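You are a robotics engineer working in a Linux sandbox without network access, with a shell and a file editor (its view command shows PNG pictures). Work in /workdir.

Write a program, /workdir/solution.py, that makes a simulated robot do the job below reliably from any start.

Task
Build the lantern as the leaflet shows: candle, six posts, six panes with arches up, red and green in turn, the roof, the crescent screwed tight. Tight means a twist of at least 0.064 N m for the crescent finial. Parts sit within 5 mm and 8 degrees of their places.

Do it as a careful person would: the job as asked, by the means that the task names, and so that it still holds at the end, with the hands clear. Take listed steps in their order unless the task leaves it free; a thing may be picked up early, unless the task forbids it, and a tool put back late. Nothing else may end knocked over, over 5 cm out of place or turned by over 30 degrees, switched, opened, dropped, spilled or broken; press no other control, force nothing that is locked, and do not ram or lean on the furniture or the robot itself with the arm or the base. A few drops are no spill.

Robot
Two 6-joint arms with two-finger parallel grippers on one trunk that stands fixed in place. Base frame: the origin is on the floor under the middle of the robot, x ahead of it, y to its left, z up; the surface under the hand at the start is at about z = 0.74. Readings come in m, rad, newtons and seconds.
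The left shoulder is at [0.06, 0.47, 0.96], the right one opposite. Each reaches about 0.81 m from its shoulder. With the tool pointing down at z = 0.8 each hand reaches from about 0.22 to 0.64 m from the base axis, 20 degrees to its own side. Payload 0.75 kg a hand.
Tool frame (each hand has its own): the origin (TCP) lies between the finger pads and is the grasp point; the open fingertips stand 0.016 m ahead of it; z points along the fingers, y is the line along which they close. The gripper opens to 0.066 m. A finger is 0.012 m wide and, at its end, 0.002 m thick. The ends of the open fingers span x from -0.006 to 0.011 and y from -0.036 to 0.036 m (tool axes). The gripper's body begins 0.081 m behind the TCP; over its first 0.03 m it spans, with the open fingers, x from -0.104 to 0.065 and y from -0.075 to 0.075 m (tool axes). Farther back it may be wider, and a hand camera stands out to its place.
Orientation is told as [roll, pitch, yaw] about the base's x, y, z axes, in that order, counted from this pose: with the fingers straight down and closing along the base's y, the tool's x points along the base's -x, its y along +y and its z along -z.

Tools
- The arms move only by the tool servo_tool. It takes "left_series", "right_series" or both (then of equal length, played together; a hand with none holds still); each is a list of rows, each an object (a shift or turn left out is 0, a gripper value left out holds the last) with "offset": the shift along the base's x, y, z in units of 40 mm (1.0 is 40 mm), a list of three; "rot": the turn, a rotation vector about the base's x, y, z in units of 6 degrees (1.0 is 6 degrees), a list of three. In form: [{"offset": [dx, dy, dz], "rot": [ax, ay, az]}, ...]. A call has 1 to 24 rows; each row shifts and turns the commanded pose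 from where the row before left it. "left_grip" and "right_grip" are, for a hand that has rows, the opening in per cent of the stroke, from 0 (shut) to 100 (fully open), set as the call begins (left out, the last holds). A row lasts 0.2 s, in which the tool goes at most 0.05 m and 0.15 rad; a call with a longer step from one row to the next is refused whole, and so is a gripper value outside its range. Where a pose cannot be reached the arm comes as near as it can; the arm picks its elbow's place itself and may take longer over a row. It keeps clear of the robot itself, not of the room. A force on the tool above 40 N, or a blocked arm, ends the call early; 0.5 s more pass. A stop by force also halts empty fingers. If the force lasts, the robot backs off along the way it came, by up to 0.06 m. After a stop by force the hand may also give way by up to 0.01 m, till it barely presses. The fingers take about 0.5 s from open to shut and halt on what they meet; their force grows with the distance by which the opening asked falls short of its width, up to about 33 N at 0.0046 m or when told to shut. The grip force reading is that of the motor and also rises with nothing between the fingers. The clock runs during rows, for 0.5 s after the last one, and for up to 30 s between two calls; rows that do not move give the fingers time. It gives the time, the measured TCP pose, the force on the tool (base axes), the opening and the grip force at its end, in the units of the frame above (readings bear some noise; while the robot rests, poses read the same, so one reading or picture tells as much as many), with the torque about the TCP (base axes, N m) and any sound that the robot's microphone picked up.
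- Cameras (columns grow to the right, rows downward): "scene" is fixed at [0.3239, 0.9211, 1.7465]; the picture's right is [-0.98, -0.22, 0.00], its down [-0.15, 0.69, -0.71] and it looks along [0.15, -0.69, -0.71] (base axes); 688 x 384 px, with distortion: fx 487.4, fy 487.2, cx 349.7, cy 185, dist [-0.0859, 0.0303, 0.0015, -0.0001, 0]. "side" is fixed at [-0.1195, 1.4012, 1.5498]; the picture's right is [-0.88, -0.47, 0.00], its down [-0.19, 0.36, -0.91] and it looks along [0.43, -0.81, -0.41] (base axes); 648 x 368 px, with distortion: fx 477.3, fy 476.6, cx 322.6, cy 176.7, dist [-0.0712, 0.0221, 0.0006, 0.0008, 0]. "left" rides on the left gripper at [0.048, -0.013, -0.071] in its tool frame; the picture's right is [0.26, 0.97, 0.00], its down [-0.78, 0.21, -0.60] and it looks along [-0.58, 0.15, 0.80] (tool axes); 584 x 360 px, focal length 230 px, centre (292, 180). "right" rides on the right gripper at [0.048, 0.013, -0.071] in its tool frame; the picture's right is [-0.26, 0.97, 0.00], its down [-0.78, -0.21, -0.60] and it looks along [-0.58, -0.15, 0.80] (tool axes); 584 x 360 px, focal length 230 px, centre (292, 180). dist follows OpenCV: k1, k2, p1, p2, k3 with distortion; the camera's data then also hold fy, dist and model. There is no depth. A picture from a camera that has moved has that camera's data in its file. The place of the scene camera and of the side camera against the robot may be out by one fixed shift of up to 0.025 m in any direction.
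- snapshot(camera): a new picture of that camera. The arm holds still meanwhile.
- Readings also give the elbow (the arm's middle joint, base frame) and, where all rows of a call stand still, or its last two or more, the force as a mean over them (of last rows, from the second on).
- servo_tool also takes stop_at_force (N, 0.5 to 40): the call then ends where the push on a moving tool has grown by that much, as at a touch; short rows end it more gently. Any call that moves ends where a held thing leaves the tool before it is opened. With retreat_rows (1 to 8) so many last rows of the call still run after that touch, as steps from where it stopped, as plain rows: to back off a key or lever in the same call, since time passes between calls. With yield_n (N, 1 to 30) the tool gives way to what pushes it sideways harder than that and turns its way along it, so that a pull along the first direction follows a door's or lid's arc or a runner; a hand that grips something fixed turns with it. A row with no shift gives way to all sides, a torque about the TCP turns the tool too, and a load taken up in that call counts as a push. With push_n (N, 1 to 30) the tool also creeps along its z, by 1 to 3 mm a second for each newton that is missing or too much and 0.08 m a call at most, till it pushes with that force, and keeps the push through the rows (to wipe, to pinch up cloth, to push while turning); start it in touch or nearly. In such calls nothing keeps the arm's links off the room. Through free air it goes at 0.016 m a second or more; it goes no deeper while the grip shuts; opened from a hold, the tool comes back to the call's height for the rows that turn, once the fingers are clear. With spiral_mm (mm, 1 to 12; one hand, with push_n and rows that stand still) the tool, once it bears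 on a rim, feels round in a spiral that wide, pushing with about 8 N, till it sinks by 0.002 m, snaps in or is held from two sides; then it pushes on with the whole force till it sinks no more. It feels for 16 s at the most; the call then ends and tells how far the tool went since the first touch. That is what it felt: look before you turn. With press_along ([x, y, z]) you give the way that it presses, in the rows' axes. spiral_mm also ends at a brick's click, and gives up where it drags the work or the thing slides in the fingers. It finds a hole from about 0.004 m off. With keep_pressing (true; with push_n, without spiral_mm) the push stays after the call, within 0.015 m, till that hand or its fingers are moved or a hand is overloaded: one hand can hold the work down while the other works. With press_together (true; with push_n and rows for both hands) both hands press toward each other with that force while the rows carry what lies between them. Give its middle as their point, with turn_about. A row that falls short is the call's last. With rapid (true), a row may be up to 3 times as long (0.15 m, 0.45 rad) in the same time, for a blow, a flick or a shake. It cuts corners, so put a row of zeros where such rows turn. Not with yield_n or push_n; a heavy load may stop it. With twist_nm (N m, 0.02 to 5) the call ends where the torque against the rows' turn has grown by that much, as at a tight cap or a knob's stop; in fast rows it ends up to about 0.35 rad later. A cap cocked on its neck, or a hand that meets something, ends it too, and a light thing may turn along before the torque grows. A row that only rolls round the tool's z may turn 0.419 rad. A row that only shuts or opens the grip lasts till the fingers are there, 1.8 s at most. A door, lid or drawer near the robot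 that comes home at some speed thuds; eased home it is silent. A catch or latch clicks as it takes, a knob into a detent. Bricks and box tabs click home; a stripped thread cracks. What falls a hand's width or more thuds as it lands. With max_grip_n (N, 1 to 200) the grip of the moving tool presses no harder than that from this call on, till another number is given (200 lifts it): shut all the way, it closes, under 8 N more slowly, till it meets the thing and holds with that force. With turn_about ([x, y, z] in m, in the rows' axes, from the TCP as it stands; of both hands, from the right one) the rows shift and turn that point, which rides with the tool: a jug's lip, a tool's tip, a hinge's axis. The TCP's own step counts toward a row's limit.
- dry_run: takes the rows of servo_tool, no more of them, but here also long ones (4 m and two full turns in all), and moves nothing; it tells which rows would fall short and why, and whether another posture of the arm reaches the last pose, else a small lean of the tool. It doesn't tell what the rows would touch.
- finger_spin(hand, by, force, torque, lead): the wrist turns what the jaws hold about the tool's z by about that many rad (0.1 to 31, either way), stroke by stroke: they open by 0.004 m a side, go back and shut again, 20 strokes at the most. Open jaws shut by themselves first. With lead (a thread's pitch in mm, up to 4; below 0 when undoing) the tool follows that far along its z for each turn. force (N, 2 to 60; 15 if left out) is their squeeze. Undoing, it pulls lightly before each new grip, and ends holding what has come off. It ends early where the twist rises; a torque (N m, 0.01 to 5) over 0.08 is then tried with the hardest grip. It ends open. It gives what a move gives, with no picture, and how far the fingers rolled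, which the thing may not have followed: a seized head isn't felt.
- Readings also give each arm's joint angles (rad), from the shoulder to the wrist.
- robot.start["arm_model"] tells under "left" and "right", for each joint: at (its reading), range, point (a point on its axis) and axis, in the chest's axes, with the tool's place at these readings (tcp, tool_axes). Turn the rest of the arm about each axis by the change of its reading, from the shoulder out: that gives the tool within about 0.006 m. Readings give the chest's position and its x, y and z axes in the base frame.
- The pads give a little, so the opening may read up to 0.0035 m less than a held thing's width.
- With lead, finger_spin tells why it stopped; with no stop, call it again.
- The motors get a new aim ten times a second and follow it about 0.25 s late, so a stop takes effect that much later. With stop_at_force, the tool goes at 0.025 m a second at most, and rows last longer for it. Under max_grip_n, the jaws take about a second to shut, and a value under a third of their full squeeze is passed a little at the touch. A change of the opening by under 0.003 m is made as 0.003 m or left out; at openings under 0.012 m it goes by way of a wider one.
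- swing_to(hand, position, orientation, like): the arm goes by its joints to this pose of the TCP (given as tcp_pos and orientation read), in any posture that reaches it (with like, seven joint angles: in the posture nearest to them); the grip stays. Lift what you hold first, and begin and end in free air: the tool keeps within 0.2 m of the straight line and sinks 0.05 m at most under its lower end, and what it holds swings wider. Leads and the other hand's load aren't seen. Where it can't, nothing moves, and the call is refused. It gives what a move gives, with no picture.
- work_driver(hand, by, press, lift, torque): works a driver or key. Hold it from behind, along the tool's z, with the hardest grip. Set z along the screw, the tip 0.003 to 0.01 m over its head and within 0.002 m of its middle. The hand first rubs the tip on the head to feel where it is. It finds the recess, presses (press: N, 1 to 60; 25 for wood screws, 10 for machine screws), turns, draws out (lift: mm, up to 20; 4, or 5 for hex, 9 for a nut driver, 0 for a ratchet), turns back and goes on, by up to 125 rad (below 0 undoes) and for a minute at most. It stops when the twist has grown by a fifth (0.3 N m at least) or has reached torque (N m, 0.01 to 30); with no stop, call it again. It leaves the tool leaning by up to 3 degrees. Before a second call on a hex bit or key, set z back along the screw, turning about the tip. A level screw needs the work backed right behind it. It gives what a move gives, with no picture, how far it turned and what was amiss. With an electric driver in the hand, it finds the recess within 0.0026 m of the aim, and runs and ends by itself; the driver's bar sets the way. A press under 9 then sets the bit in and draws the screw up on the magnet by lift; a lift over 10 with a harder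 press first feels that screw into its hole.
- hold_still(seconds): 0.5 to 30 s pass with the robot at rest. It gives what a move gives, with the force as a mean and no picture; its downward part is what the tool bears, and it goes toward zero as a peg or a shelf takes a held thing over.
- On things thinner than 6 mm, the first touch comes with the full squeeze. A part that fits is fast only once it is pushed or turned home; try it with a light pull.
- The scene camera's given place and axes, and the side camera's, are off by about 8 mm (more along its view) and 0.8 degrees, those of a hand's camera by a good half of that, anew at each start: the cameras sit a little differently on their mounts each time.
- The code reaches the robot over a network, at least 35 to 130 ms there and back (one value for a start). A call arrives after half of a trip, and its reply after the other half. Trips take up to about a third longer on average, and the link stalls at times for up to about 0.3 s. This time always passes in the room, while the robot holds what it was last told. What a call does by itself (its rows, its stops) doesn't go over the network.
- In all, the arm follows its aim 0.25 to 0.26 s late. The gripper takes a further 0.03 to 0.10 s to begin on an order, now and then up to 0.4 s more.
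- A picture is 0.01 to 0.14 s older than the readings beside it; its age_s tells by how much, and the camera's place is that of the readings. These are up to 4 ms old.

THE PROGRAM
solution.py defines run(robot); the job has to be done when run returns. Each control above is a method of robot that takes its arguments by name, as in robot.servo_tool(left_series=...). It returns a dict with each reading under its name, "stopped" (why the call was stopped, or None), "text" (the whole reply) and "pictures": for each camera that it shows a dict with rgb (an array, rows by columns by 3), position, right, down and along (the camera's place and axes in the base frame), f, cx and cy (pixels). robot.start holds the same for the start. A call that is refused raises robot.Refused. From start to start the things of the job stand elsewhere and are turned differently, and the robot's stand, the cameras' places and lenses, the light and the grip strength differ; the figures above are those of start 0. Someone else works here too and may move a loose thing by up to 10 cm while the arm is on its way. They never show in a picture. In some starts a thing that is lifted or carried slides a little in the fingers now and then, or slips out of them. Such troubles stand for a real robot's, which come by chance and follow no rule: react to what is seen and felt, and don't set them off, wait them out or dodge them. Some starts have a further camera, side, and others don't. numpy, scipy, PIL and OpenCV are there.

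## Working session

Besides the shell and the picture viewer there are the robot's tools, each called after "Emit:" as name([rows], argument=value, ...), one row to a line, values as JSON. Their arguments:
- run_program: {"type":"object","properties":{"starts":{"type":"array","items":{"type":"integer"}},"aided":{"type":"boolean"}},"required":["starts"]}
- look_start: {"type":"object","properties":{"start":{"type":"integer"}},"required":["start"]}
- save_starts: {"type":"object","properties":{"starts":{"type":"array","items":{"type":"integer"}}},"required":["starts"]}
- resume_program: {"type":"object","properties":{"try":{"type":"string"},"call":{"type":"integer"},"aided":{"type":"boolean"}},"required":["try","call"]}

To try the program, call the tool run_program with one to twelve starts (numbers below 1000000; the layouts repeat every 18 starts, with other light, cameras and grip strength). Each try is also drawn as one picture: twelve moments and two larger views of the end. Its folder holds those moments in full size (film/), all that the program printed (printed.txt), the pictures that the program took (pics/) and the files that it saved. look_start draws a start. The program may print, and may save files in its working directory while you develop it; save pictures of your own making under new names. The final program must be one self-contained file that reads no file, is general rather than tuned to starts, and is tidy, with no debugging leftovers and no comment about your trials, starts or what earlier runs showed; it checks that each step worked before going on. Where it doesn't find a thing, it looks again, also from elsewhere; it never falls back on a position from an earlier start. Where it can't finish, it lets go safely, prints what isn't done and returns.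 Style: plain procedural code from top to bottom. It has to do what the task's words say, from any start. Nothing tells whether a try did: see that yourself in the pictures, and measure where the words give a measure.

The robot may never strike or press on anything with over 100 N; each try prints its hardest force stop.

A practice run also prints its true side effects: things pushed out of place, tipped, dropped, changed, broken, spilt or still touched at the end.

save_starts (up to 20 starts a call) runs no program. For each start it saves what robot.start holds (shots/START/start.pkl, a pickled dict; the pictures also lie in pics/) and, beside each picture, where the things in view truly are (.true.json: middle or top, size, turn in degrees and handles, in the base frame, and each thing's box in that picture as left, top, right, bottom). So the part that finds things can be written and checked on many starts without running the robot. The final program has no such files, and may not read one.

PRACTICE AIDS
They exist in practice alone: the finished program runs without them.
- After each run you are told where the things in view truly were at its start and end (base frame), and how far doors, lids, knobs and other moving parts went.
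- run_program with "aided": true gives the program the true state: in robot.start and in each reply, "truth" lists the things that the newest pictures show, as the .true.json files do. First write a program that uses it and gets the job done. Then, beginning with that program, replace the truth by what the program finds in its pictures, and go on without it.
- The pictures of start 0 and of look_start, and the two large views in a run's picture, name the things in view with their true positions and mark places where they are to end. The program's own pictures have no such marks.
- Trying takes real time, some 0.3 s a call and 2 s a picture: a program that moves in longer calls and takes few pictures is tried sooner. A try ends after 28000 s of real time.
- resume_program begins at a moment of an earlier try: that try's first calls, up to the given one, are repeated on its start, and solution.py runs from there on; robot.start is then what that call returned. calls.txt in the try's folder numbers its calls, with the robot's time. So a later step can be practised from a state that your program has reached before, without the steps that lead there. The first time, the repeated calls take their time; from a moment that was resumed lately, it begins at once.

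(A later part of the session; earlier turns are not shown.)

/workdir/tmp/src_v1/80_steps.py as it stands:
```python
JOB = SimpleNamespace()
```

```bash
cd /workdir; wc -l src/*; ls dev; cat dev/build.py; cat dev/hooks.py; cat dev/dropper.py
```

```text
   128 src/10_geometry.py
   304 src/20_shapes.py
   172 src/30_belief.py
   217 src/40_vision.py
   185 src/50_motion.py
   139 src/55_paths.py
    85 src/60_views.py
   233 src/62_search.py
   173 src/63_fallen.py
   146 src/65_grips.py
   129 src/70_handling.py
   316 src/80_steps.py
   177 src/85_screw.py
   110 src/90_run.py
  2514 total
__pycache__
build.py
c1.py
c10.py
c11.py
c12.py
c2.py
c3.py
c4.py
c5.py
c6.py
c7.py
c8.py
c9.py
d1.py
d2.py
d3.py
dropper.py
dry.py
dryall.sh
e1.py
e10.py
e11.py
e12.py
e13.py
e14.py
e15.py
e16.py
e17.py
e18.py
e19.py
e2.py
e3.py
e4.py
e5.py
e6.py
e7.py
e8.py
e9.py
ed.py
ex.py
exh.py
full.py
hooks.py
kin.py
lenses.pkl
lib.py
ls.sh
panes.py
plot.py
replay.py
setd.py
shape.py
shapefit.py
sheet.py
show.py
sj.py
sv.py
sw.py
t1.py
t10.py
t11.py
t12.py
t13.py
t14.py
t15.py
t16.py
t17.py
t18.py
t19.py
t2.py
t20.py
t21.py
t22.py
t23.py
t24.py
t25.py
t26.py
t27.py
t28.py
t29.py
t3.py
t30.py
t31.py
t32.py
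t33.py
t34.py
t35.py
t36.py
t37.py
t38.py
t4.py
t5.py
t6.py
t7.py
t8.py
tail.py
tw.py
vis.py
why.py
zoom.py
import sys,glob
s=''.join(open(f).read() for f in sorted(glob.glob('/workdir/src/[0-9]*.py'))).rstrip()+'\n'
for f in sys.argv[1:]: s+='\n\n'+open('/workdir/dev/'+f+'.py').read()
compile(s,'solution.py','exec'); open('/workdir/solution.py','w').write(s)
# ======== development hooks
import pickle as _pk, time as _tm, json as _js, glob as _gl, os as _os, traceback as _tb
np.set_printoptions(precision=2,suppress=True,linewidth=200)
_LOG=open('log.txt','a'); _N=[0]; _CALL=[0]; _T0=_tm.time()
def log(*a): print(f"[{LINK.reply['time_s']:6.1f} c{_CALL[0]}]",*a,file=_LOG,flush=True)
def _state(): return dict(FRAMES=FRAMES,ARMS=ARMS,cov=BELIEF.cov,outline=BELIEF.mat_outline,SEATS=SEATS)
def _restore(s):
    FRAMES.clear(); FRAMES.update(s['FRAMES']); ARMS.clear(); ARMS.update(s['ARMS']); BELIEF.cov=s['cov']
    [vars(f).__setitem__('sighting',(0,0)) for f in FRAMES.values()]; [vars(a).setdefault('palm','palm') for a in ARMS.values()]; BELIEF.mat_outline=s.get('outline'); SEATS.update(s.get('SEATS',{}))
_new_shot=new_shot
def new_shot(hand,picture):
    s=_new_shot(hand,picture); _N[0]+=1; s.n=_N[0]; _os.makedirs('s',exist_ok=True)
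    st=_state(); st['cov']=st['cov'].astype(np.float64)
    _pk.dump(dict(hand=hand,pic={k:v for k,v in picture.items() if k!='rgb'},png=cv2.imencode('.png',picture['rgb'])[1],state=st,t=LINK.reply['time_s'],call=_CALL[0]),open(f's/{s.n}.pkl','wb'))
    return s
class _Rb:
    def __init__(s,rb): s._rb=rb; s.start=rb.start; s.Refused=rb.Refused; s.truth=rb.start.get('truth')
    def __getattr__(s,k):
        f=getattr(s._rb,k)
        def g(**a):
            r=f(**a); _CALL[0]+=1
            if r.get('truth'): s.truth=r['truth']
            if r.get('stopped'): log('STOPPED',k,r['stopped'])
            snd=[l for l in str(r.get('text')).split('\n') if 'sound' in l.lower() or 'heard' in l.lower()]
            if snd: log('SOUND',snd)
            return r
        return g
def mm(v): return (np.asarray(v)*1e3).round(2)
def checkpoint(tag): _pk.dump(dict(_state(),tints=BELIEF.tints,call=_CALL[0],n=_N[0]),open(f'cp_{tag}.pkl','wb')); log('CHECKPOINT',tag,'call',_CALL[0])
def resume(robot,path):
    LINK.robot=_Rb(robot); LINK.lenses=_pk.load(open("/workdir/dev/lenses.pkl","rb")); reset_belief(); s=_pk.load(open(path,'rb')); _restore(s); _CALL[0]=s['call']; take_readings(robot.start)
def start_no(): return int(_os.getcwd().split('start')[-1].split('_')[0])
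KIND={'lantern base':'base','battery candle':'candle','brass post':'post','red pane':'red pane','green pane':'green pane','lantern roof':'roof','crescent finial':'crescent'}
def truth_list(s):
    L=[]
    for f in _gl.glob(f'/workdir/shots/{s%18}/pics/*.true.json'):
        for t in _js.load(open(f))['things']:
            if t['name'] in KIND and not any(length(np.array(t['centre'])-u['centre'])<.004 for u in L): L.append(t)
    return L
def from_truth(L,sig=1.):
    M=inverse(FRAMES['mat'].local); G=lambda n:[t for t in L if t['name'].endswith(n)]
    for n,k in (('base','base'),('roof','roof'),('candle','candle')):
        t=G(n)[0]; add_frame(k,'mat',M@shift(*t['centre'][:2],.752)@spin(Z,np.radians(t['yaw'])),spread((.001*sig,.001*sig,.0001),(.001,.001,.01*sig)),k)
    for n,k,PL in (('post','post rack',POST_PLACES),('pane','pane rack',PANE_PLACES)):
        c=np.mean([t['centre'] for t in G(n)],0); yaw=np.radians(np.median([t['yaw'] for t in G(n)])+90)
        T=shift(c[0],c[1],.752)@spin(Z,wrap(yaw,np.pi)); add_frame(k,'mat',M@T,spread((.002*sig,.002*sig,.0001),(.001,.001,.01*sig)),k)
        for i,p in enumerate(PL):
            t=min(G(n),key=lambda t:length((T@p)[:2,3]-t['centre'][:2]))
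            add_frame(f'{n} {i}',k,p,spread((.0005,.0005,.0002),(.025,.01 if n=='pane' else .025,.02)),KIND[t['name']])
    t=G('finial')[0]; c=np.array(t['centre'])
    if t['tilt']<20: add_frame('crescent','mat',M@shift(c[0],c[1],.752)@spin(Z,np.radians(t['yaw'])),spread((.002,.002,.0001),(.002,.002,.03)),'crescent')
    else:
        add_frame('crescent','mat',M@pose(c)@spin(Z,np.radians(t['yaw']))@spin(X,np.radians(t['tilt']))@shift(z=-.0285),spread(.002,.03),'crescent')

_run=None
def guarded(f):
    def g(robot):
        try: f(robot)
        except Exception: log(_tb.format_exc()); print('FAILED',_tb.format_exc().strip().split('\n')[-1])
    return g
def note(*a): log(*[np.round(x,2) if isinstance(x,(float,np.floating)) else x for x in a])
def log_fit(shot,name,fit,moved):
    log('  shot',shot.n,shot.hand,name,'none' if fit is None else f"{'' if merit(fit)>=GOOD_FIT else 'X'}{fit.quality:.2f}/{len(fit.trust)}/s{fit.surprise:.1f}{' MOVED' if moved else ''}")
_servo=servo
def servo(hand,rows,opening=None,**o):
    try: _servo(hand,rows,opening,**o)
    finally: print(_CALL[0],hand,len(rows),*np.r_[ARMS[hand].joints,ARMS[hand].aim,ARMS[hand].sag,ARMS[hand].opening,LINK.reply[hand+'_ft_force']].round(4),file=_SV,flush=True)
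_SV=open('servo.txt','a')
def truth_note(tag,kinds=None):
    L=LINK.robot.truth
    if not L: return
    L=L['things'] if isinstance(L,dict) else L
    b=[t for t in L if t['name']=='lantern base']
    if not b: return
    b=b[0]; out=[]
    for t in L:
        d=np.array(t['centre'])-b['centre']
        if t is not b and t['name'] in KIND and length(d[:2])<.09 and (kinds is None or KIND[t['name']] in kinds):
            out.append(f"{KIND[t['name']][:3]} r{length(d[:2])*1e3:.0f} z{t['centre'][2]*1e3:.0f} t{t['tilt']}"+(f" y{(t['yaw']-b['yaw']+30)%60-30:.0f}" if 'roof' in t['name'] else ''))
    log('TRUTH',tag,b['centre'][:2],'; '.join(out))
_is_seated=is_seated
def is_seated(name,support,seat): truth_note(name,[FRAMES[name].kind]); return _is_seated(name,support,seat)
# ======== development: lets go of chosen things on their way
ARMED={}; _RNG=np.random.default_rng(start_no() if 'start' in _os.getcwd() else 0)
def thing_truth(kind):
    L=LINK.robot.truth
    if not L: return []
    L=L['things'] if isinstance(L,dict) else L
    return [t for t in L if KIND.get(t['name'])==kind]
_servo2=servo
def servo(hand,rows,opening=None,**o):
    name=held_by(hand); kind=name and FRAMES[name].kind
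    if kind in ARMED and opening is None and ARMS[OTHER[hand]].opening>0.017:
        moving=sum(bool(r) for r in rows)
        if ARMED[kind]<moving:
            k=ARMED.pop(kind); arm=ARMS[hand]
            if k: _servo2(hand,rows[:k])
            log('DROP',name,hand,mm(relate(name,'mat')[0][:3,3]),where(name)[:3,2])
            _servo2(hand,[{}]*4,arm.opening+0.009)
            arm.aim=arm.sent=arm.joints; swing(hand,balance(hand,arm.joints)[0])
            raise Trouble('let go for practice')
        ARMED[kind]-=moving
    _servo2(hand,rows,opening,**o)
```

```bash
cd /workdir; cat src/63_fallen.py src/65_grips.py
```

```text
# ---------------------------------------------------------------- finding what has fallen
# A fallen thing may lie any way. Each pixel tells whether its tint suits that thing better than
# what should be there; the poses that cover such pixels in all shots are then checked by fits.

COLOURS = ["table", "mat", *CONTRAST]
TINT_STEP, TINT_BINS = 0.0125, 100
MAT_THICKNESS = 0.012


def tint_bins(shot):
    bins = np.clip(tints_of(cv2.GaussianBlur(shot.image, (0, 0), 0.6)) / TINT_STEP + TINT_BINS / 2, 0, TINT_BINS - 1).astype(int)
    return bins[..., 0], bins[..., 1]


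def expected_colours(shot):
    """For each pixel of a shot, the number of the colour that the known things put there."""
    edge = np.linspace(BELIEF.mat_outline, np.roll(BELIEF.mat_outline, 1, axis=0), 40).reshape(-1, 2)
    patches = [("mat", apply(shot.mat, np.c_[edge, 0 * edge[:, 0]]))]
    parts = [(shape, shot.mat @ local) for shape, local in load_of("mat")]
    parts.sort(key=lambda part: (part[0].centre[2] > 0.02, -length(apply(part[1], part[0].centre))))
    patches += [(shape.colour, apply(frame, vertices)) for shape, frame, *_ in parts + shot.fingers for _, vertices in shape.solids]
    colours = np.zeros(shot.size[::-1], np.uint8)
    for colour, points in patches:
        pixels = np.round(np.clip(project(shot, points), -30000, 30000)).astype(np.int32)
        cv2.fillConvexPoly(colours, cv2.convexHull(pixels), COLOURS.index(colour))
    return colours


def learn_tints(shots):
    """Notes how often each colour shows in each tint, for each hand's camera."""
    for hand in HANDS:
        counts = np.zeros((len(COLOURS), TINT_BINS, TINT_BINS))
        for shot in shots:
            np.add.at(counts, (expected_colours(shot), *tint_bins(shot)), shot.hand == hand)
        BELIEF.tints[hand] = np.array([cv2.GaussianBlur(count, (0, 0), 1) / max(count.sum(), 1) for count in counts])


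def evidence(shot, colour):
    """For each pixel, from -1 to 1, how much it speaks for a thing of a colour; known things may also hide that."""
    tints, expected, bins = BELIEF.tints[shot.hand] + 1e-4, expected_colours(shot), tint_bins(shot)
    odds = np.log(tints[COLOURS.index(colour)][bins] / tints[(expected, *bins)]) / 2
    lowest = np.select([expected <= COLOURS.index("mat"), expected == COLOURS.index("black")], [-1, 0], -0.4)
    return np.pad(cv2.GaussianBlur(np.clip(odds, lowest, 1), (0, 0), 1), 1)


def evidence_at(points, views):
    """The evidence of each view at some points in the mat's frame."""
    cells = [np.clip(project(shot, apply(shot.mat, points)) + 1.5, 0, shot.size + 1).astype(int) for shot, _ in views]
    return np.array([picture[cell[..., 1], cell[..., 0]] for cell, (_, picture) in zip(cells, views)])


def probes_of(shape):
    """Points just under a shape's skin, and as many just outside it, from its middle."""
    points = BELIEF.random.uniform(shape.cloud.min(0) - 0.008, shape.cloud.max(0) + 0.008, (6000, 3))
    depths = (shape.planes[..., :3] @ points.T + shape.planes[..., 3:]).max(1).min(0)
    return np.vstack([points[(low < depths) & (depths < high)][:70] for low, high in ((-0.004, 0), (0.004, 0.008))]) - shape.centre


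def pose_scores(probes, middles, axes, views):
    """How well poses cover the evidence and no more than that, lie low, and keep above mat and table."""
    points = probes @ axes.transpose(0, 2, 1) + middles[:, None]
    inside, outside = np.split(evidence_at(points, views), 2, -1)
    body = np.split(points, 2, 1)[0]
    sunk = np.maximum(np.where(within_mat(body) > 0, 0, -MAT_THICKNESS) - body[..., 2], 0).max(1)
    return inside.mean((0, 2)) - 0.7 * np.maximum(outside, 0).mean((0, 2)) - middles[:, 2] - 30 * sunk


def likely_poses(shape, probes, views, freedom):
    """Climbs from many random poses, turned from upright round the free axes; returns the best that differ."""
    random = BELIEF.random
    spots = random.uniform((*BELIEF.mat_outline.min(0) - 0.03, 0), (*BELIEF.mat_outline.max(0) + 0.03, 0.08), (300000, 3))
    spots = spots[within_mat(spots) > -0.03]
    middles = spots[np.argsort(-evidence_at(spots, views).mean(0) + 0.15 * random.normal(size=len(spots)))[:800]]
    axes = Rotation.from_rotvec(random.normal(0, 3, middles.shape) * freedom).as_matrix()
    scores = np.full(len(middles), -np.inf)
    for index, size in enumerate(np.geomspace(0.03, 0.003, 240)):
        shifts, turns = random.normal(size=(2, *middles.shape)) * size * random.uniform(0, 1, (len(middles), 1))
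        new_middles, new_axes = middles + shifts / 2, Rotation.from_rotvec(turns * freedom / shape.radius).as_matrix() @ axes
        new_scores = pose_scores(probes, new_middles, new_axes, views)
        better = new_scores > scores
        middles[better], axes[better], scores[better] = new_middles[better], new_axes[better], new_scores[better]
        if index in (50, 100):
            kept = np.argsort(-scores)[:len(scores) // 2]
            middles, axes, scores = middles[kept], axes[kept], scores[kept]
    ends, chosen = np.c_[middles, shape.radius * axes[:, :, 2]], []
    for index in np.argsort(-scores):
        if len(chosen) < 3 * sum(freedom) and (length(ends[chosen] - ends[index]) > 0.015).all():
            chosen.append(index)
    return [pose(middles[index], axes[index]) @ pose(-shape.centre) for index in chosen]


def fit_in_all(shape, place, shots):
    """Fits a shape near a pose on the mat to all shots at once; returns how well it then suits each, and the pose."""
    root = adjoint(pose(shape.centre)) * spread(1, 1 / shape.radius)
    views = [(shot, shot.fingers + [(other, shot.mat @ local, 0.001) for other, local in load_of("mat")]) for shot in shots]
    for size, reach in ((0.08 * shape.radius, 16), (0.003, 10), (0.0015, 5)):
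        found = [(edges.slopes, *edge_peaks(shot, edges, reach)) for shot, blockers in views
                 if len((edges := visible_edges(shot, shape, shot.mat @ place, blockers)).slopes) >= 12]
        if found:
            place = place @ from_step(search_step(*map(np.vstack, zip(*found)), root @ root.T * size ** 2, reach))
    fits = [fit_shape(shot, shape, shot.mat @ place, root @ root.T * 0.0006 ** 2, blockers) for shot, blockers in views]
    return np.concatenate([np.zeros(40)] + [fit.trust for fit in fits if fit]).mean(), place


def detect_fallen(name, shots):
    """Fits a thing that may lie any way: the best merit, and its pose on the mat."""
    shape = shape_of(name)
    views, probes = [(shot, evidence(shot, shape.colour)) for shot in shots], probes_of(shape)
    end_over_end = pose(shape.cloud.mean(0)) @ spin(X, np.pi) @ pose(-shape.cloud.mean(0))
    places = [place for freedom in (Z, X + Y + Z) for place in likely_poses(shape, probes, views, freedom)]
    for _ in range(3):
        merits, places = map(np.array, zip(*(fit_in_all(shape, place, shots) for place in places)))
        scores = pose_scores(probes, places[:, :3, :3] @ shape.centre + places[:, :3, 3], places[:, :3, :3], views)
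        order = np.argsort(-merits - 0.4 * np.maximum(scores, -0.3))
        best = merits[order[0]], places[order[0]]
        note("fallen", name, merits[order[:4]], scores[order[:4]])
        places = [place @ turned for place in places[order[:3]] for turned in (UPRIGHT, end_over_end)]
    return best


def shot_along(way, point):
    """A picture of a spot on the mat, set right by the large things in it."""
    hand, joints = view_along(way, point)
    if not held_by(OTHER[hand]):
        park(OTHER[hand])
    travel(hand, joints, FULL_OPENING)
    shot = take_shot(hand)
    for name in things():
        if FRAMES[name].parent == "mat" and shape_of(name).radius > 0.08:
            see(shot, name)
    return lay_out(shot)


def search_part(name):
    """Finds a part however it lies: in pictures from all round where it was last, and then farther afield."""
    kind, last, shots = FRAMES[name].kind, apply(relate(name, "mat")[0], shape_of(name).centre), []
    attach(name, None)
    for index in range(20):
        way = turn(Z * 2.4 * index) @ X
        spot = np.clip((last + 0.1 * (index // 5) * way)[:2], BELIEF.mat_outline.min(0) + 0.04, BELIEF.mat_outline.max(0) - 0.04)
        with suppress(NoPath):
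            shots.append(shot_along(unit(0.6 * way - Z), apply(where("mat"), np.r_[spot, 0.01])))
        if index % 5 == 4 and shots:
            worth, place = detect_fallen(name, shots)
            if worth > (GOOD_FIT + SURE_FIT) / 2:
                side_up = spin(Z, heading(place[2]) if kind in ("post", "candle") else 0)
                put(name, "mat", place @ side_up, np.zeros(6))
                loosen(name, spread(0.0015, 0.0015 / shape_of(name).radius), pose(shape_of(name).centre))
                note("found", name, mm(apply(where(name), shape_of(name).centre)), where(name)[:3, 2])
                return
    raise Trouble(f"the {kind} is nowhere to be seen")


def find(name):
    """Takes a close look at a thing that should stand still; if it is not there, searches for it."""
    for size in (0.001, 0.006, None, None):
        loose = name
        while FRAMES[loose].parent not in ("mat", None):
            loose = FRAMES[loose].parent
        if size is not None and FRAMES[loose].parent is not None:
            slacken(name, size)
        elif loose in SUPPORTS:
            search(loose)
        else:
            search_part(loose)
        seen = inspect(nearer_hand(name), name, *with_support(name)[:-1])
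        if name in seen:
            return
        if loose in seen and size != 0.001:
            attach(name, None)
    raise Trouble(f"the {FRAMES[name].kind} cannot be seen well")


# ---------------------------------------------------------------- choosing grips
# A grip is the tool's pose in the thing's frame, with the width between the fingers.

PAD = shift(-0.003, 0, -0.008)  # from the middle of the finger pads to the TCP
TIP = shift(-0.0036, 0, -0.016)  # from the middle of the fingertips to the TCP
REACH_IN, LIFT = 0.04, 0.03  # the straight approach to a grip, and the lift after it
MARGIN = 0.0015  # between the fingers and what stands round a grip
HANDOVER_COST, RELAY_COST = 1.0, 3.5
YAWS = [spin(Z, angle) for angle in np.arange(12) * np.pi / 6]
END_OVER_END = shift(z=POST_LENGTH) @ spin(X, np.pi)
SAME_LOOK = {"candle": YAWS, "post": YAWS + [END_OVER_END @ yaw for yaw in YAWS], "roof": YAWS[::2], "base": YAWS[::2],
             "red pane": YAWS[::6], "green pane": YAWS[::6], "crescent": YAWS[::6]}
SCREW_GRIP = SimpleNamespace(tool=shift(z=0.041) @ spin(Y, np.pi), width=0.003, cost=0.0)  # on the moon, as on a wing nut


def fan(frame, width, cost=0.0, leans=np.arange(-15, 16) * np.pi / 16):
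    """The grips that close along a frame's y, coming down its z or leaning from that."""
    return [SimpleNamespace(tool=frame @ spin(Y, np.pi + lean) @ PAD, width=width, cost=cost) for lean in leans]


def skim(frame, width, depth, cost):
    """Such grips with the fingertips alone, whose lowest corner gets so far below the frame."""
    return [SimpleNamespace(tool=frame @ shift(z=0.005 * abs(np.sin(lean)) - depth) @ spin(Y, np.pi + lean) @ TIP,
                            width=width, cost=cost + lean ** 2) for lean in np.arange(-3, 4) * 0.25]


def all_grips():
    pane = [grip for x, z, cost in ((0, 0.018, 0), (0.012, 0.016, 0.1), (-0.012, 0.016, 0.1), (0.012, 0.045, 0.2), (-0.012, 0.045, 0.2))
            for grip in fan(shift(x, 0, PANE_HEIGHT - z), PANE_THICKNESS, cost)]
    some = np.arange(-4, 5) * 0.2
    nut = [SimpleNamespace(tool=grip.tool @ shift(z=-back), width=grip.width, cost=80 * back) for back in (0, 0.004)
           for yaw in np.arange(12) * np.pi / 12 for grip in fan(spin(Z, yaw) @ shift(z=0.007), 2 * NUT_RADIUS)]
    return {"candle": fan(shift(z=0.032), 2 * CANDLE_RADIUS) + fan(shift(z=0.02), 2 * CANDLE_RADIUS, 0.2),
            "post": (fan(shift(z=POST_LENGTH - 0.016), 2 * POST_RADIUS) + fan(shift(z=POST_LENGTH - 0.045), 2 * POST_RADIUS, 0.3)),
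            "red pane": pane, "green pane": pane,
            "roof": [grip for yaw in YAWS[:2] for grip in fan(yaw @ shift(z=0.0715), 0.0252, leans=some)],
            "crescent": [SCREW_GRIP] + nut,
            "base": fan(slot_pose(0) @ shift(z=0.011), 0.0093, leans=some) + fan(slot_pose(0) @ shift(z=0.011) @ YAWS[6], 0.0093, leans=some)}


def fallen_grips():
    """More grips, for parts that lie or lean: a post by its side, a pane by its edges or its foot."""
    post = [grip for z, cost in ((0.5, 0), (0.25, 0.5), (0.75, 0.5)) for depth in (0.004, 0.008)
            for grip in skim(shift(z=z * POST_LENGTH) @ spin(Y, np.pi / 2), 2 * POST_RADIUS, depth, cost + 1 - 60 * depth)]
    pane = [grip for z, cost in ((0.5, 0), (0.3, 0.7), (0.7, 0.7)) for depth in (0.0012, 0.006) for yaw in YAWS[3::6]
            for grip in skim(shift(z=z * PANE_HEIGHT) @ FLAT @ yaw, PANE_WIDTH, depth, cost + 1.5 - 100 * depth)]
    pane += [grip for x, z in ((0, 0.018), (0.012, 0.04), (-0.012, 0.04)) for grip in fan(shift(x, 0, z), PANE_THICKNESS, 0.5)]
    return {"post": post, "red pane": pane, "green pane": pane}


GRIPS, FALLEN_GRIPS = all_grips(), fallen_grips()
# Grips low down on a long part, by which it can be passed on when no single hand-over will do.
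RELAYS = {kind: [(0.0, grip) for height in (0.02, 0.055) for grip in fan(shift(z=height), GRIPS[kind][0].width, leans=(1.2, -1.2, 1.9, -1.9))]
          for kind in ("post", "red pane", "green pane")}


def opening_for(width):
    return min(width + (0.016 if width < 0.02 else 0.012), FULL_OPENING)


def tool_cost(hand, tool, lift):
    """How awkward it is to have the tool at a pose, and a little above it and behind it."""
    if tool[2, 2] > -0.25:
        return np.inf
    cost = strain(joints_for(hand, tool)) + 0.5 * np.arccos(min(1, -tool[2, 2])) ** 2
    if cost < np.inf:
        cost += 0.3 * max(strain(joints_for(hand, near)) for near in (shift(z=lift) @ tool, tool @ shift(z=-REACH_IN)))
    return cost


def has_room(hand, tool, width, room, margin=MARGIN):
    """Whether a hand can come straight to a pose and close there."""
    opening = opening_for(width)
    fingers, palm = hand_parts(tool, opening)
    return (gap([fingers, hand_parts(tool, width)[0]], room) > margin and gap([palm], room) > margin + 0.006
            and arm_gap(hand, joints_for(hand, tool @ shift(z=-REACH_IN / 2)), opening, room) > margin + 0.002
            and arm_gap(hand, joints_for(hand, tool @ shift(z=-REACH_IN)), opening, room) > margin + 0.004)


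def likenesses(name, places):
    """The places, and the other poses there in which a thing would look the same."""
    return [place @ same for place in places for same in SAME_LOOK[FRAMES[name].kind]]


def usable_grips(hand, name, places, grips, room, margin=MARGIN):
    """Of some grips, those that a hand can have on a thing at one of some places: cost, grip and the tool's pose."""
    kind, found = FRAMES[name].kind, []
    itself = pack([(shape_of(name), np.eye(4))])
    for grip in grips:
        tools = [place @ grip.tool for place in likenesses(name, places)]
        costs = [tool_cost(hand, tool, LIFT) for tool in tools]
        if min(costs) < 4 and (kind == "base" or gap(hand_parts(grip.tool, grip.width + 0.003), itself) > 0.0005):
            best = next((k for k in np.argsort(costs)[:6] if costs[k] < 4 and has_room(hand, tools[k], grip.width, room, margin)), None)
            if best is not None:
                found.append((costs[best] + grip.cost, grip, tools[best]))
    return sorted(found, key=lambda option: option[0])


def second_grips(name, first, width, options):
    """The grips among the options, in all their likenesses, that a second hand can take beside a first one."""
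    kind = FRAMES[name].kind
    giver = pack(hand_parts(first, opening_for(width)))
    for cost, grip, *_ in options:
        for second in (same @ grip.tool for same in SAME_LOOK[kind]):
            if -0.8 < first[:3, 2] @ second[:3, 2] < 0.25:
                fingers, palm = hand_parts(second, opening_for(grip.width))
                if gap([fingers], giver) > 0.005 and gap([palm], giver) > 0.02:
                    yield cost, second, grip.width


def choose_grip(name, endings, margin=MARGIN):
    """The cost, hand, grip and width with which to pick a thing up so that it can reach one of the endings."""
    kind, here, best = FRAMES[name].kind, where(name), (np.inf,)
    grips = GRIPS[kind] + FALLEN_GRIPS.get(kind, []) * (FRAMES[name].parent == "mat")
    for hand in HANDS:
        for cost, grip, tool in usable_grips(hand, name, [here], grips, surroundings(hand, [name, OTHER[hand]]), margin):
            first, relayed = inverse(here) @ tool, RELAY_COST if kind in RELAYS else np.inf
            rest = min(relayed, next((more for more, other, _ in endings[hand] if other is grip), np.inf))
            if cost / 2 + HANDOVER_COST < min(best[0], cost / 2 + rest):
                onward = next(second_grips(name, first, grip.width, endings[OTHER[hand]][:25]), (np.inf,))
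                rest = min(rest, HANDOVER_COST + onward[0])
            if cost / 2 + rest < best[0]:
                best = (cost / 2 + rest, hand, first, grip.width)
    return best


def meeting_place(giver, name, second, width):
    """A pose of the held thing in which the other hand can take its grip; None if there is none."""
    taker, first = OTHER[giver], inverse(FRAMES[name].local)
    random, options = BELIEF.random, []
    for _ in range(2500):
        tool = pose(random.uniform((0.3, -0.08, 0.94), (0.45, 0.08, 1.06)),
                    tool_axes(-SIDE[giver] * random.normal(1.2, 0.5), random.uniform(0, 1.7), random.uniform(-np.pi, np.pi)))
        place = tool @ inverse(first)
        cost = strain(joints_for(giver, tool))
        if cost < 1.5:
            cost += strain(joints_for(taker, place @ second)) + strain(joints_for(taker, place @ second @ shift(z=-0.07))) / 2
            options.append((cost + 0.3 * (1 + place[:3, 2] @ -Z), place))
    rooms = {hand: surroundings(hand, [name, OTHER[hand]]) for hand in HANDS}
    for cost, place in sorted(options, key=lambda option: option[0])[:20]:
        if (cost < 3 and arm_gap(giver, joints_for(giver, place @ first), FULL_OPENING, rooms[giver], load_of(giver)) > 0.025
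                and arm_gap(taker, joints_for(taker, place @ second), opening_for(width), rooms[taker]) > 0.025):
            return place
    return None
```

```bash
cd /workdir; cat src/70_handling.py
```

```text
# ---------------------------------------------------------------- handling a thing


def with_support(name):
    """A thing, after the rack or base that it stands in."""
    parent = FRAMES[name].parent
    return [parent, name] if FRAMES[parent].kind else [name]


def pinch(hand, name, grip):
    """From now on the thing rides with the hand, whose pads have drawn it into the plane between them."""
    slip = to_step(relate(name, hand)[0] @ grip) * (1, 0, 1, 0, 1, 0)
    put(name, hand, from_step(slip) @ inverse(grip), spread(0, (0, 0, 0.02)))
    loosen(name, (0.001, 0.0003, 0.001, 0.006, 0.015, 0.006), grip)


def take(hand, name, grip, width):
    """Closes a hand on a thing that lies somewhere or is in the other hand."""
    kind, giver = FRAMES[name].kind, FRAMES[name].parent
    travel(hand, joints_for(hand, where(name) @ grip @ shift(z=-REACH_IN)), opening_for(width))
    if not look(hand, *with_support(name)):
        note("not seen before the grip:", name)
        if giver in HANDS:
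            look(giver, name)
        elif not inspect(OTHER[hand], name, *with_support(name)[:-1]):
            raise Trouble(f"the {kind} is not where it was")
    move_straight(hand, where(name) @ grip @ shift(z=-REACH_IN * 0.7))
    line_up(hand, where(name) @ grip @ shift(z=-REACH_IN * 0.7), np.zeros(3), 0.0015, 1)
    move_straight(hand, where(name) @ grip)
    line_up(hand, where(name) @ grip, np.zeros(3), 0.0008, 2)
    lower = shift(z=-0.003) @ where(name) @ grip
    if giver == "mat" and gap(hand_parts(lower, width)[:1], surroundings(hand, [name])) < 0:  # down to what it lies on
        push_to(hand, lower)
    note("at grip", name, mm(to_step(inverse(grip) @ relate(hand, name)[0])))
    set_grip(hand, 0, max_grip_n=20 if width > 0.03 else 200)
    note("gripped", mm(ARMS[hand].opening), mm(width))
    if not max(0.0007, width - 0.0045) < ARMS[hand].opening < width + 0.0015:
        let_go(hand, width)
        raise Trouble(f"the {hand} hand missed the {kind}")
    pinch(hand, name, grip)


def let_go(hand, width, parent=None):
    """Opens a hand and draws it back along its fingers; what it held is left on the parent."""
    name = held_by(hand)
    set_grip(hand, opening_for(width))
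    if name:
        attach(name, parent)
    move_straight(hand, where(hand) @ shift(z=-REACH_IN), 0.05)


def find_held(name):
    """Looks how a thing sits in the fingers, in which it may have slid or swung."""
    hand = FRAMES[name].parent
    for size in (0.0007, 0.003, 0.008):
        slacken(name, size)
        if look(hand, name) or inspect(OTHER[hand], name):
            return


def pick_up(name, endings):
    for margin in (MARGIN, 0, -MARGIN):
        cost, *choice = choose_grip(name, endings, margin)
        if cost < np.inf:
            break
    else:
        raise Trouble(f"no grip on the {FRAMES[name].kind} is within reach")
    hand, grip, width = choice
    note("pick", name, hand, "lean", np.arccos(-(where(name) @ grip)[2, 2]), mm(grip[:3, 3]), joints_for(hand, where(name) @ grip))
    take(hand, name, grip, width)
    move_straight(hand, shift(z=LIFT) @ where(hand), 0.05)
    find_held(name)


def hand_over(name, options):
    """Passes a held thing to the other hand, in one of the grips that this hand can finish with."""
    giver = FRAMES[name].parent
    taker, giver_width = OTHER[giver], ARMS[giver].opening + 0.0013
    for _, second, width in islice(second_grips(name, inverse(FRAMES[name].local), giver_width, options), 6):
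        place = meeting_place(giver, name, second, width)
        if place is not None:
            break
    else:
        raise Trouble(f"the hands cannot meet on the {FRAMES[name].kind}")
    note("handover", name, mm(second[:3, 3]), joints_for(giver, place @ inverse(FRAMES[name].local)), joints_for(taker, place @ second))
    travel(giver, joints_for(giver, place @ inverse(FRAMES[name].local)))
    slacken(name, 0.0007)
    inspect(taker, name)
    take(taker, name, second, width)
    let_go(giver, giver_width)
    slacken(name, 0.001)
    look(taker, name)
    look(giver, name)
    park(giver)


def best_ending(name, places):
    """Of some places and their likenesses, the one that the holding hand brings a thing to most easily, with its cost."""
    hand, grip = FRAMES[name].parent, inverse(FRAMES[name].local)
    room = surroundings(hand, [OTHER[hand]])
    goals = likenesses(name, places)
    costs = [tool_cost(hand, goal @ grip, LIFT) for goal in goals]
    return next(((costs[k] + extra, goals[k]) for margin, extra in ((-0.0005, 0), (-0.003, 2)) for k in np.argsort(costs)
                 if costs[k] < 4.5 and has_room(hand, goals[k] @ grip, ARMS[hand].opening, room, margin)), (np.inf, None))


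def get_hold(names, places):
    """Gets one of some like things into a hand that can bring it to one of some places; returns the thing and the place."""
    name, kind = names[0], FRAMES[names[0]].kind
    endings = {hand: usable_grips(hand, name, places, GRIPS[kind], surroundings(hand, [name, OTHER[hand]])) for hand in HANDS}
    note("endings", name, {hand: [round(float(c), 2) for c, i, _ in options[:3]] for hand, options in endings.items()})
    if len(names) > 1:
        name = min(names, key=lambda name: choose_grip(name, endings)[0] + length(relate(name, "base")[0][:3, 3]))
    if FRAMES[name].parent not in HANDS:
        find(name)
        pick_up(name, endings)
    for passes in range(4):
        hand = FRAMES[name].parent
        cost, goal = best_ending(name, places)
        onward = next(second_grips(name, inverse(FRAMES[name].local), ARMS[hand].opening + 0.0013, endings[OTHER[hand]]), (np.inf,))
        if cost < min(onward[0] + HANDOVER_COST + passes, RELAY_COST + 1):
            if kind == "post" and goal[2, 2] < 0:  # its other end is now its foot
                put(name, hand, FRAMES[name].local @ END_OVER_END, spread(0.0005, 0.005))
                goal = goal @ END_OVER_END
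            return name, goal
        hand_over(name, endings[OTHER[hand]] if onward[0] < np.inf else RELAYS.get(kind, []))
    raise Trouble(f"the {kind} is held in a way that does not reach its place")
```

```bash
cd /workdir; cat src/80_steps.py
```

```text
# ---------------------------------------------------------------- putting the parts together

# How deep a part sinks into its seat.
RIM = {"candle": WELL_TOP - BASE_FLOOR, "post": SOCKET_TOP - BASE_FLOOR, "roof": 0.012,
       "red pane": SLOT_TOP - BASE_FLOOR, "green pane": SLOT_TOP - BASE_FLOOR}
ROOF_SEAT = shift(z=0.115)
SEATS = {}  # of the parts that are built in
BLUR = 0.0005  # a part's foot that is known no better than this is looked at from elsewhere
# A pane's way in from the side, led by the round sockets: how far before its slot and above the slot's floor.
PANE_ENTRY = [(0.0335, 0.04), (0.0155, 0.036), (0.012, 0.027), (0.0105, 0.021), (0.0095, 0.0175), (0.0065, 0.0172), (0, 0.017)]


def tool_for(name, support, place):
    """The tool's pose that brings what it holds to a place on a support."""
    return where(support) @ place @ inverse(FRAMES[name].local)


def off_seat(name, support, seat):
    """How far a thing is from a seat, along the seat's axes."""
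    return (inverse(seat) @ relate(name, support)[0])[:3, 3]


def is_seated(name, support, seat):
    """Whether a thing, or one of its likenesses, sits in a seat; it cannot truly be lower than that."""
    kind = FRAMES[name].kind
    steps = np.array([to_step(inverse(seat) @ relate(name, support)[0] @ same) for same in SAME_LOOK[kind]])
    if kind in ("post", "candle", "crescent"):
        steps[:, 5] *= 0.1
    step = steps[length(steps[:, 3:]).argmin()]
    note("seat", name, mm(step))
    return length(step[:2]) < 0.0035 and -0.008 < step[2] < 0.0035 and length(step[3:]) < 0.11


def watch(hand, name, support):
    """Looks with both cameras at a thing that a hand works on and at its support, from elsewhere if need be."""
    seen = {*look(hand, support, name), *look(OTHER[hand], support, name)}
    for size in (0.002, 0.006):
        for missing in {name, support} - seen:
            slacken(missing, size)
            seen |= inspect(OTHER[hand], missing, *{name, support} - {missing})
    if {name, support} - seen:
        raise Trouble(f"the {FRAMES[name].kind} cannot be seen over the {support}")


def bring_over(name, support, place):
    """Carries a held thing to a place over its support, and the other hand to where it sees both."""
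    hand = FRAMES[name].parent
    travel(hand, joints_for(hand, tool_for(name, support, place)))
    slacken(name, 0.0007)
    look(hand, support, name)
    inspect(OTHER[hand], name, support)


def hover(name, support, place, tolerance):
    """Holds a thing at a place over its support, as both cameras see it."""
    hand, foot = FRAMES[name].parent, FRAMES[name].local[:3, 3]
    settle(hand, tool_for(name, support, place), foot, 0.003, 0.06)
    watch(hand, name, support)
    line_up(hand, tool_for(name, support, place), foot, tolerance, 3)


def wiggle_down(name, support, seat):
    """Works a snug thing down to its seat by pressing it round in small circles."""
    for index in range(10):
        if off_seat(name, support, seat)[2] < 0.0015:
            break
        push_to(FRAMES[name].parent, tool_for(name, support, pose(turn(Z * 2 * index) @ (0.0012, 0, -0.002 - 0.0005 * index)) @ seat))
        note("  wiggle", mm(off_seat(name, support, seat)))


def feel_down(name, support, seat):
    """Lowers a thing past the rim of its seat in short steps, lined up anew for each; on the rim it feels round."""
    hand, rim, stalls = FRAMES[name].parent, RIM[FRAMES[name].kind], 0
    while stalls < 7 and (height := off_seat(name, support, seat)[2]) > rim - 0.0025:
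        aim = pose(turn(Z * 2.4 * stalls) @ (0.0004 * stalls, 0, height)) @ seat
        line_up(hand, tool_for(name, support, aim), FRAMES[name].local[:3, 3], 0.0005, 2)
        before = mm(off_seat(name, support, seat))
        push_to(hand, tool_for(name, support, shift(z=-0.003 - 0.0005 * stalls) @ aim))
        stalls += off_seat(name, support, seat)[2] > height - 0.001
        note("  feel", stalls, before, mm(off_seat(name, support, seat)))
    return stalls < 7


def lower_in(name, support, seat):
    """Lowers a thing that hangs just over its seat into it; tells whether it is seen to be there."""
    hand, kind = FRAMES[name].parent, FRAMES[name].kind
    if feel_down(name, support, seat):
        push_to(hand, tool_for(name, support, shift(z=-0.001) @ seat))
        note("  down", mm(off_seat(name, support, seat)), LINK.reply[hand + "_ft_force"])
    if kind == "candle":
        wiggle_down(name, support, seat)
    slacken(name, 0.001)
    watch(hand, name, support)
    miss = off_seat(name, support, seat)
    note("  seen", mm(miss))
    return length(miss[:2]) < 0.0035 and miss[2] < max(0.0045, 0.55 * RIM[kind])


def way_in(name, support, seat):
    """The places by which a held thing comes to just over its seat: the far, the near, the watched one and any more."""
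    hand, kind = FRAMES[name].parent, FRAMES[name].kind
    if support != "base" or not kind.endswith("pane"):
        return [shift(z=RIM[kind] + height) @ seat for height in (0.018, 0.012, 0.005)]
    outside = np.sign(seat[:3, 1] @ seat[:3, 3])
    ways = [[seat @ shift(0, side * across, height) for across, height in PANE_ENTRY] for side in (outside, -outside)]
    return min(ways, key=lambda way: 0.4 * (way is ways[1]) + strain(joints_for(hand, tool_for(name, support, way[1]))))


def insert(name, support, seat):
    """Puts a held thing into a seat and lets go of it."""
    hand = FRAMES[name].parent
    far, near, watched, *more = way_in(name, support, seat)
    note("insert", name, hand, joints_for(hand, tool_for(name, support, seat)))
    bring_over(name, support, far)
    for _ in range(4):
        move_straight(hand, tool_for(name, support, near))
        hover(name, support, watched, 0.001)
        if all(settle(hand, tool_for(name, support, place), FRAMES[name].local[:3, 3], 0.0012) < 0.004 for place in more):
            if more:
                watch(hand, name, support)
            if np.linalg.eigvalsh(doubt(name, support)[:2, :2]).max() > BLUR ** 2:
                note("blurred")
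                inspect(OTHER[hand], name, support)
            note("hover", name, mm(off_seat(name, support, seat)))
            if lower_in(name, support, seat):
                return release(name, support, seat)
        relax(hand)
        move_straight(hand, shift(z=max(0.005, watched[2, 3] - relate(name, support)[0][2, 3])) @ where(hand), 0.04)
        slacken(name, 0.001)
    raise Trouble(f"the {FRAMES[name].kind} does not go into its seat")


def expect_in(name, support, seat):
    put(name, support, seat, spread((0.001, 0.001, 0.002), (0.02, 0.02, 0.03)))


def release(name, support, seat):
    """Lets go of a thing in its seat and looks how it stands."""
    hand = FRAMES[name].parent
    relax(hand)
    let_go(hand, ARMS[hand].opening + 0.0013, support)
    expect_in(name, support, seat)
    slacken(support, 0.0005)
    if name not in look(OTHER[hand], support, name) + look(hand, support, name):
        find(name)


def sits_right(name, seat):
    """Whether a part sits in its seat in the base; if it does not seem to, a fresh look decides."""
    if FRAMES[name].parent == "base" and not is_seated(name, "base", seat):
        expect_in(name, "base", seat)
        find(name)
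    return FRAMES[name].parent == "base" and is_seated(name, "base", seat)


def spare_parts(kind):
    """The parts of a kind that are not built in; if one of them has left its rack, only that one."""
    names = [name for name, frame in FRAMES.items() if frame.kind == kind and name not in SEATS]
    return [name for name in names if FRAMES[name].parent != FRAMES[name].home[0]][:1] or names


def install(kind, seat):
    """Puts a candle, post, pane or roof into its seat in the base."""
    name = spare_parts(kind)[0]
    if FRAMES[name].parent in ("mat", "base") and is_seated(name, "base", seat):  # it has fallen into place
        expect_in(name, "base", seat)
    else:
        name, goal = get_hold(spare_parts(kind), [where("base") @ seat])
        insert(name, "base", inverse(where("base")) @ goal)
    if not sits_right(name, seat):
        raise Trouble(f"the {kind} does not sit right")
    SEATS[name] = seat


def loose_parts():
    """Looks the lantern over with both hands; returns the kinds and seats of the parts that have left them."""
    for name in SEATS:
        slacken(name, 0.0005)
    for hand in HANDS:
        if inspect(hand, "base", *list(SEATS)[-3:]):
            look(hand, *SEATS)
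    loose = [name for name, seat in SEATS.items() if not sits_right(name, seat)]
    return [(FRAMES[name].kind, SEATS.pop(name)) for name in loose]


# ---------------------------------------------------------------- making room


def on_mat(*ignore):
    """The things on the mat, in its frame, but for these and what rides on them."""
    return pack([(shape_of(name), relate(name, "mat")[0]) for name in things()
                 if rides_on(name, "mat") and not any(name == other or rides_on(name, other) for other in ignore)])


def site_cost(spot):
    """How ill a spot on the mat suits the lantern: the left hand is to come straight down on its top."""
    left, right = (length(apply(where("mat"), spot)[:2] - SHOULDER[hand][:2]) for hand in HANDS)
    return 5 * max(left, 0.505) + 5 * max(0, 0.45 - left) + right + 2 * max(0, 0.085 - within_mat(spot))


def building_place():
    """The best pose on the mat that the base can be drawn to; None if it is hardly better than where it is."""
    here, room = FRAMES["base"].local, on_mat("base", "crescent")
    margin, enough = min(0.008, gap([(SHAPES["base"], here)], room)), site_cost(here[:3, 3]) - 0.07
    spots = [spot for spot in CELLS[::2, ::2].reshape(-1, 3) if within_mat(spot) > 0.058 and site_cost(spot) < enough]
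    places = (pose(spot, here[:3, :3]) @ spin(Z, yaw) for spot in sorted(spots, key=site_cost) for yaw in (0, 0.15, -0.15, 0.3, -0.3, 0.45, -0.45))
    return next((place for place in places if all(gap([(SHAPES["base"], on_way)], room) > margin for on_way in way_to(place)[::-1])), None)


def way_to(place, spacing=0.02):
    """The base's poses on the mat, on its straight way to a place."""
    here = FRAMES["base"].local
    step = to_step(inverse(here) @ place)
    count = 3 + int(length(step[:3]) / spacing)
    return [here @ from_step(step * index / count) for index in range(1, count + 1)]


def free_places(name, keep_clear=()):
    """Poses in which a thing can rest on the mat as it did, well away from other things and some more points.

    What stands upright is put near the left hand, which then needs no help with it.
    """
    shape, local = shape_of(name), FRAMES[name].home[1]
    taken = np.vstack([on_mat(name).cloud, *keep_clear])[:, :2]
    spots = CELLS[::7, ::7].reshape(-1, 3)
    spots = [spot for spot in spots if within_mat(spot) > shape.radius + 0.005]
    shoulder = apply(inverse(where("mat")), SHOULDER["left" if local[2, 2] > 0.9 else "right"])
    spots.sort(key=lambda spot: max(length((spot - shoulder)[:2]), 0.45) - 4 * min(length(taken - spot[:2]).min() - shape.radius, 0.07))
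    return [where("mat") @ resting(shape, spin(Z, yaw) @ local, spot) for spot in spots[:3] for yaw in np.arange(6) * np.pi / 3]


def set_down(name, places):
    """Puts a thing at one of some places on the mat."""
    goal = get_hold([name], places)[1]
    hand, grip = FRAMES[name].parent, inverse(FRAMES[name].local)
    travel(hand, joints_for(hand, shift(z=0.025) @ goal @ grip))
    move_straight(hand, shift(z=0.008) @ goal @ grip)
    push_to(hand, shift(z=-0.001) @ goal @ grip)
    relax(hand)
    let_go(hand, ARMS[hand].opening + 0.0013, "mat")
    put_on_mat(name, inverse(where("mat")) @ goal, 0.003)
    find(name)


def drag_grip(place):
    """The hand, grip and width with which to draw the base to a place; an arm pulls hardest toward its shoulder."""
    options = []
    for hand in HANDS:
        room = surroundings(hand, ["base", OTHER[hand]])
        for grip, same in product(GRIPS["base"], SAME_LOOK["base"]):
            start, end = (frame @ same @ grip.tool for frame in (where("base"), where("mat") @ place))
            way = unit((end - start)[:3, 3])
            cost = (tool_cost(hand, start, 0.01) + tool_cost(hand, end, 0.01) - way @ unit((start - where("base"))[:3, 3])
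                    + 6 * abs(np.cross(start[:3, 3] - SHOULDER[hand], way)[2]))
            if cost < 8 and all(has_room(hand, tool, grip.width, room) for tool in (start, end)):
                options.append((cost, hand, same @ grip.tool, grip.width))
    if not options:
        raise Trouble("no grip on the base is within reach")
    return min(options, key=lambda option: option[0])[1:]


def leave_base(hand):
    relax(hand)
    let_go(hand, GRIPS["base"][0].width, "mat")
    loosen("mat", spread((0, 0, 0.001), 0))
    local = FRAMES["base"].local
    put_on_mat("base", resting(SHAPES["base"], spin(Z, heading(local[:3, 0])), local[:3, 3]), 0.004)


def draw_base(place):
    """Draws the base over the mat by one of its slots, each joint's command ahead of it by as much as it lags."""
    hand, grip, width = drag_grip(place)
    note("base grip", hand, joints_for(hand, where("base") @ grip))
    stages = way_to(place, 0.012)
    take(hand, "base", grip, width)
    relax(hand)
    arm, sag = ARMS[hand], ARMS[hand].sag
    try:
        for stage in stages + [place]:
            goal = shift(z=0.001) @ where("mat") @ stage @ inverse(FRAMES["base"].local)
            push_to(hand, goal, 0.04)
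            arm.sag = arm.sag + 0.7 * (arm.sent - arm.joints)
            note("drawn", mm((goal - where(hand))[:3, 3]), mm(ARMS[hand].sag - sag), LINK.reply[hand + "_ft_force"])
    finally:
        arm.sag = sag
    leave_base(hand)
    look(hand, "base")


def lies_among(name, clouds):
    """Whether a thing lies among some points on the mat, or may do so because its place is not known."""
    shape = shape_of(name)
    return (FRAMES[name].parent != "mat"
            or length((np.vstack(clouds) - apply(FRAMES[name].local, shape.centre))[:, :2]).min() < shape.radius + 0.004)


def move_base():
    """Brings the base to where both hands can work on it; the crescent is first put out of its way."""
    for _ in range(3):
        find("base")
        place = building_place()
        note("base at", [round(length(where("base")[:2, 3] - SHOULDER[h][:2]), 3) for h in HANDS])
        if place is None:
            return
        note("building place", mm((where("mat") @ place)[:3, 3]), [round(length((where("mat") @ place)[:2, 3] - SHOULDER[h][:2]), 3) for h in HANDS])
        swept = [apply(on_way, SHAPES["base"].cloud) for on_way in way_to(place)]
        if FRAMES["crescent"].parent not in HANDS and lies_among("crescent", swept):
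            find("crescent")
            FRAMES["crescent"].home = ("mat", FRAMES["crescent"].local)
        if FRAMES["crescent"].parent in HANDS or lies_among("crescent", swept):
            set_down("crescent", free_places("crescent", swept))
            find("base")
        draw_base(place)
    find("base")
```

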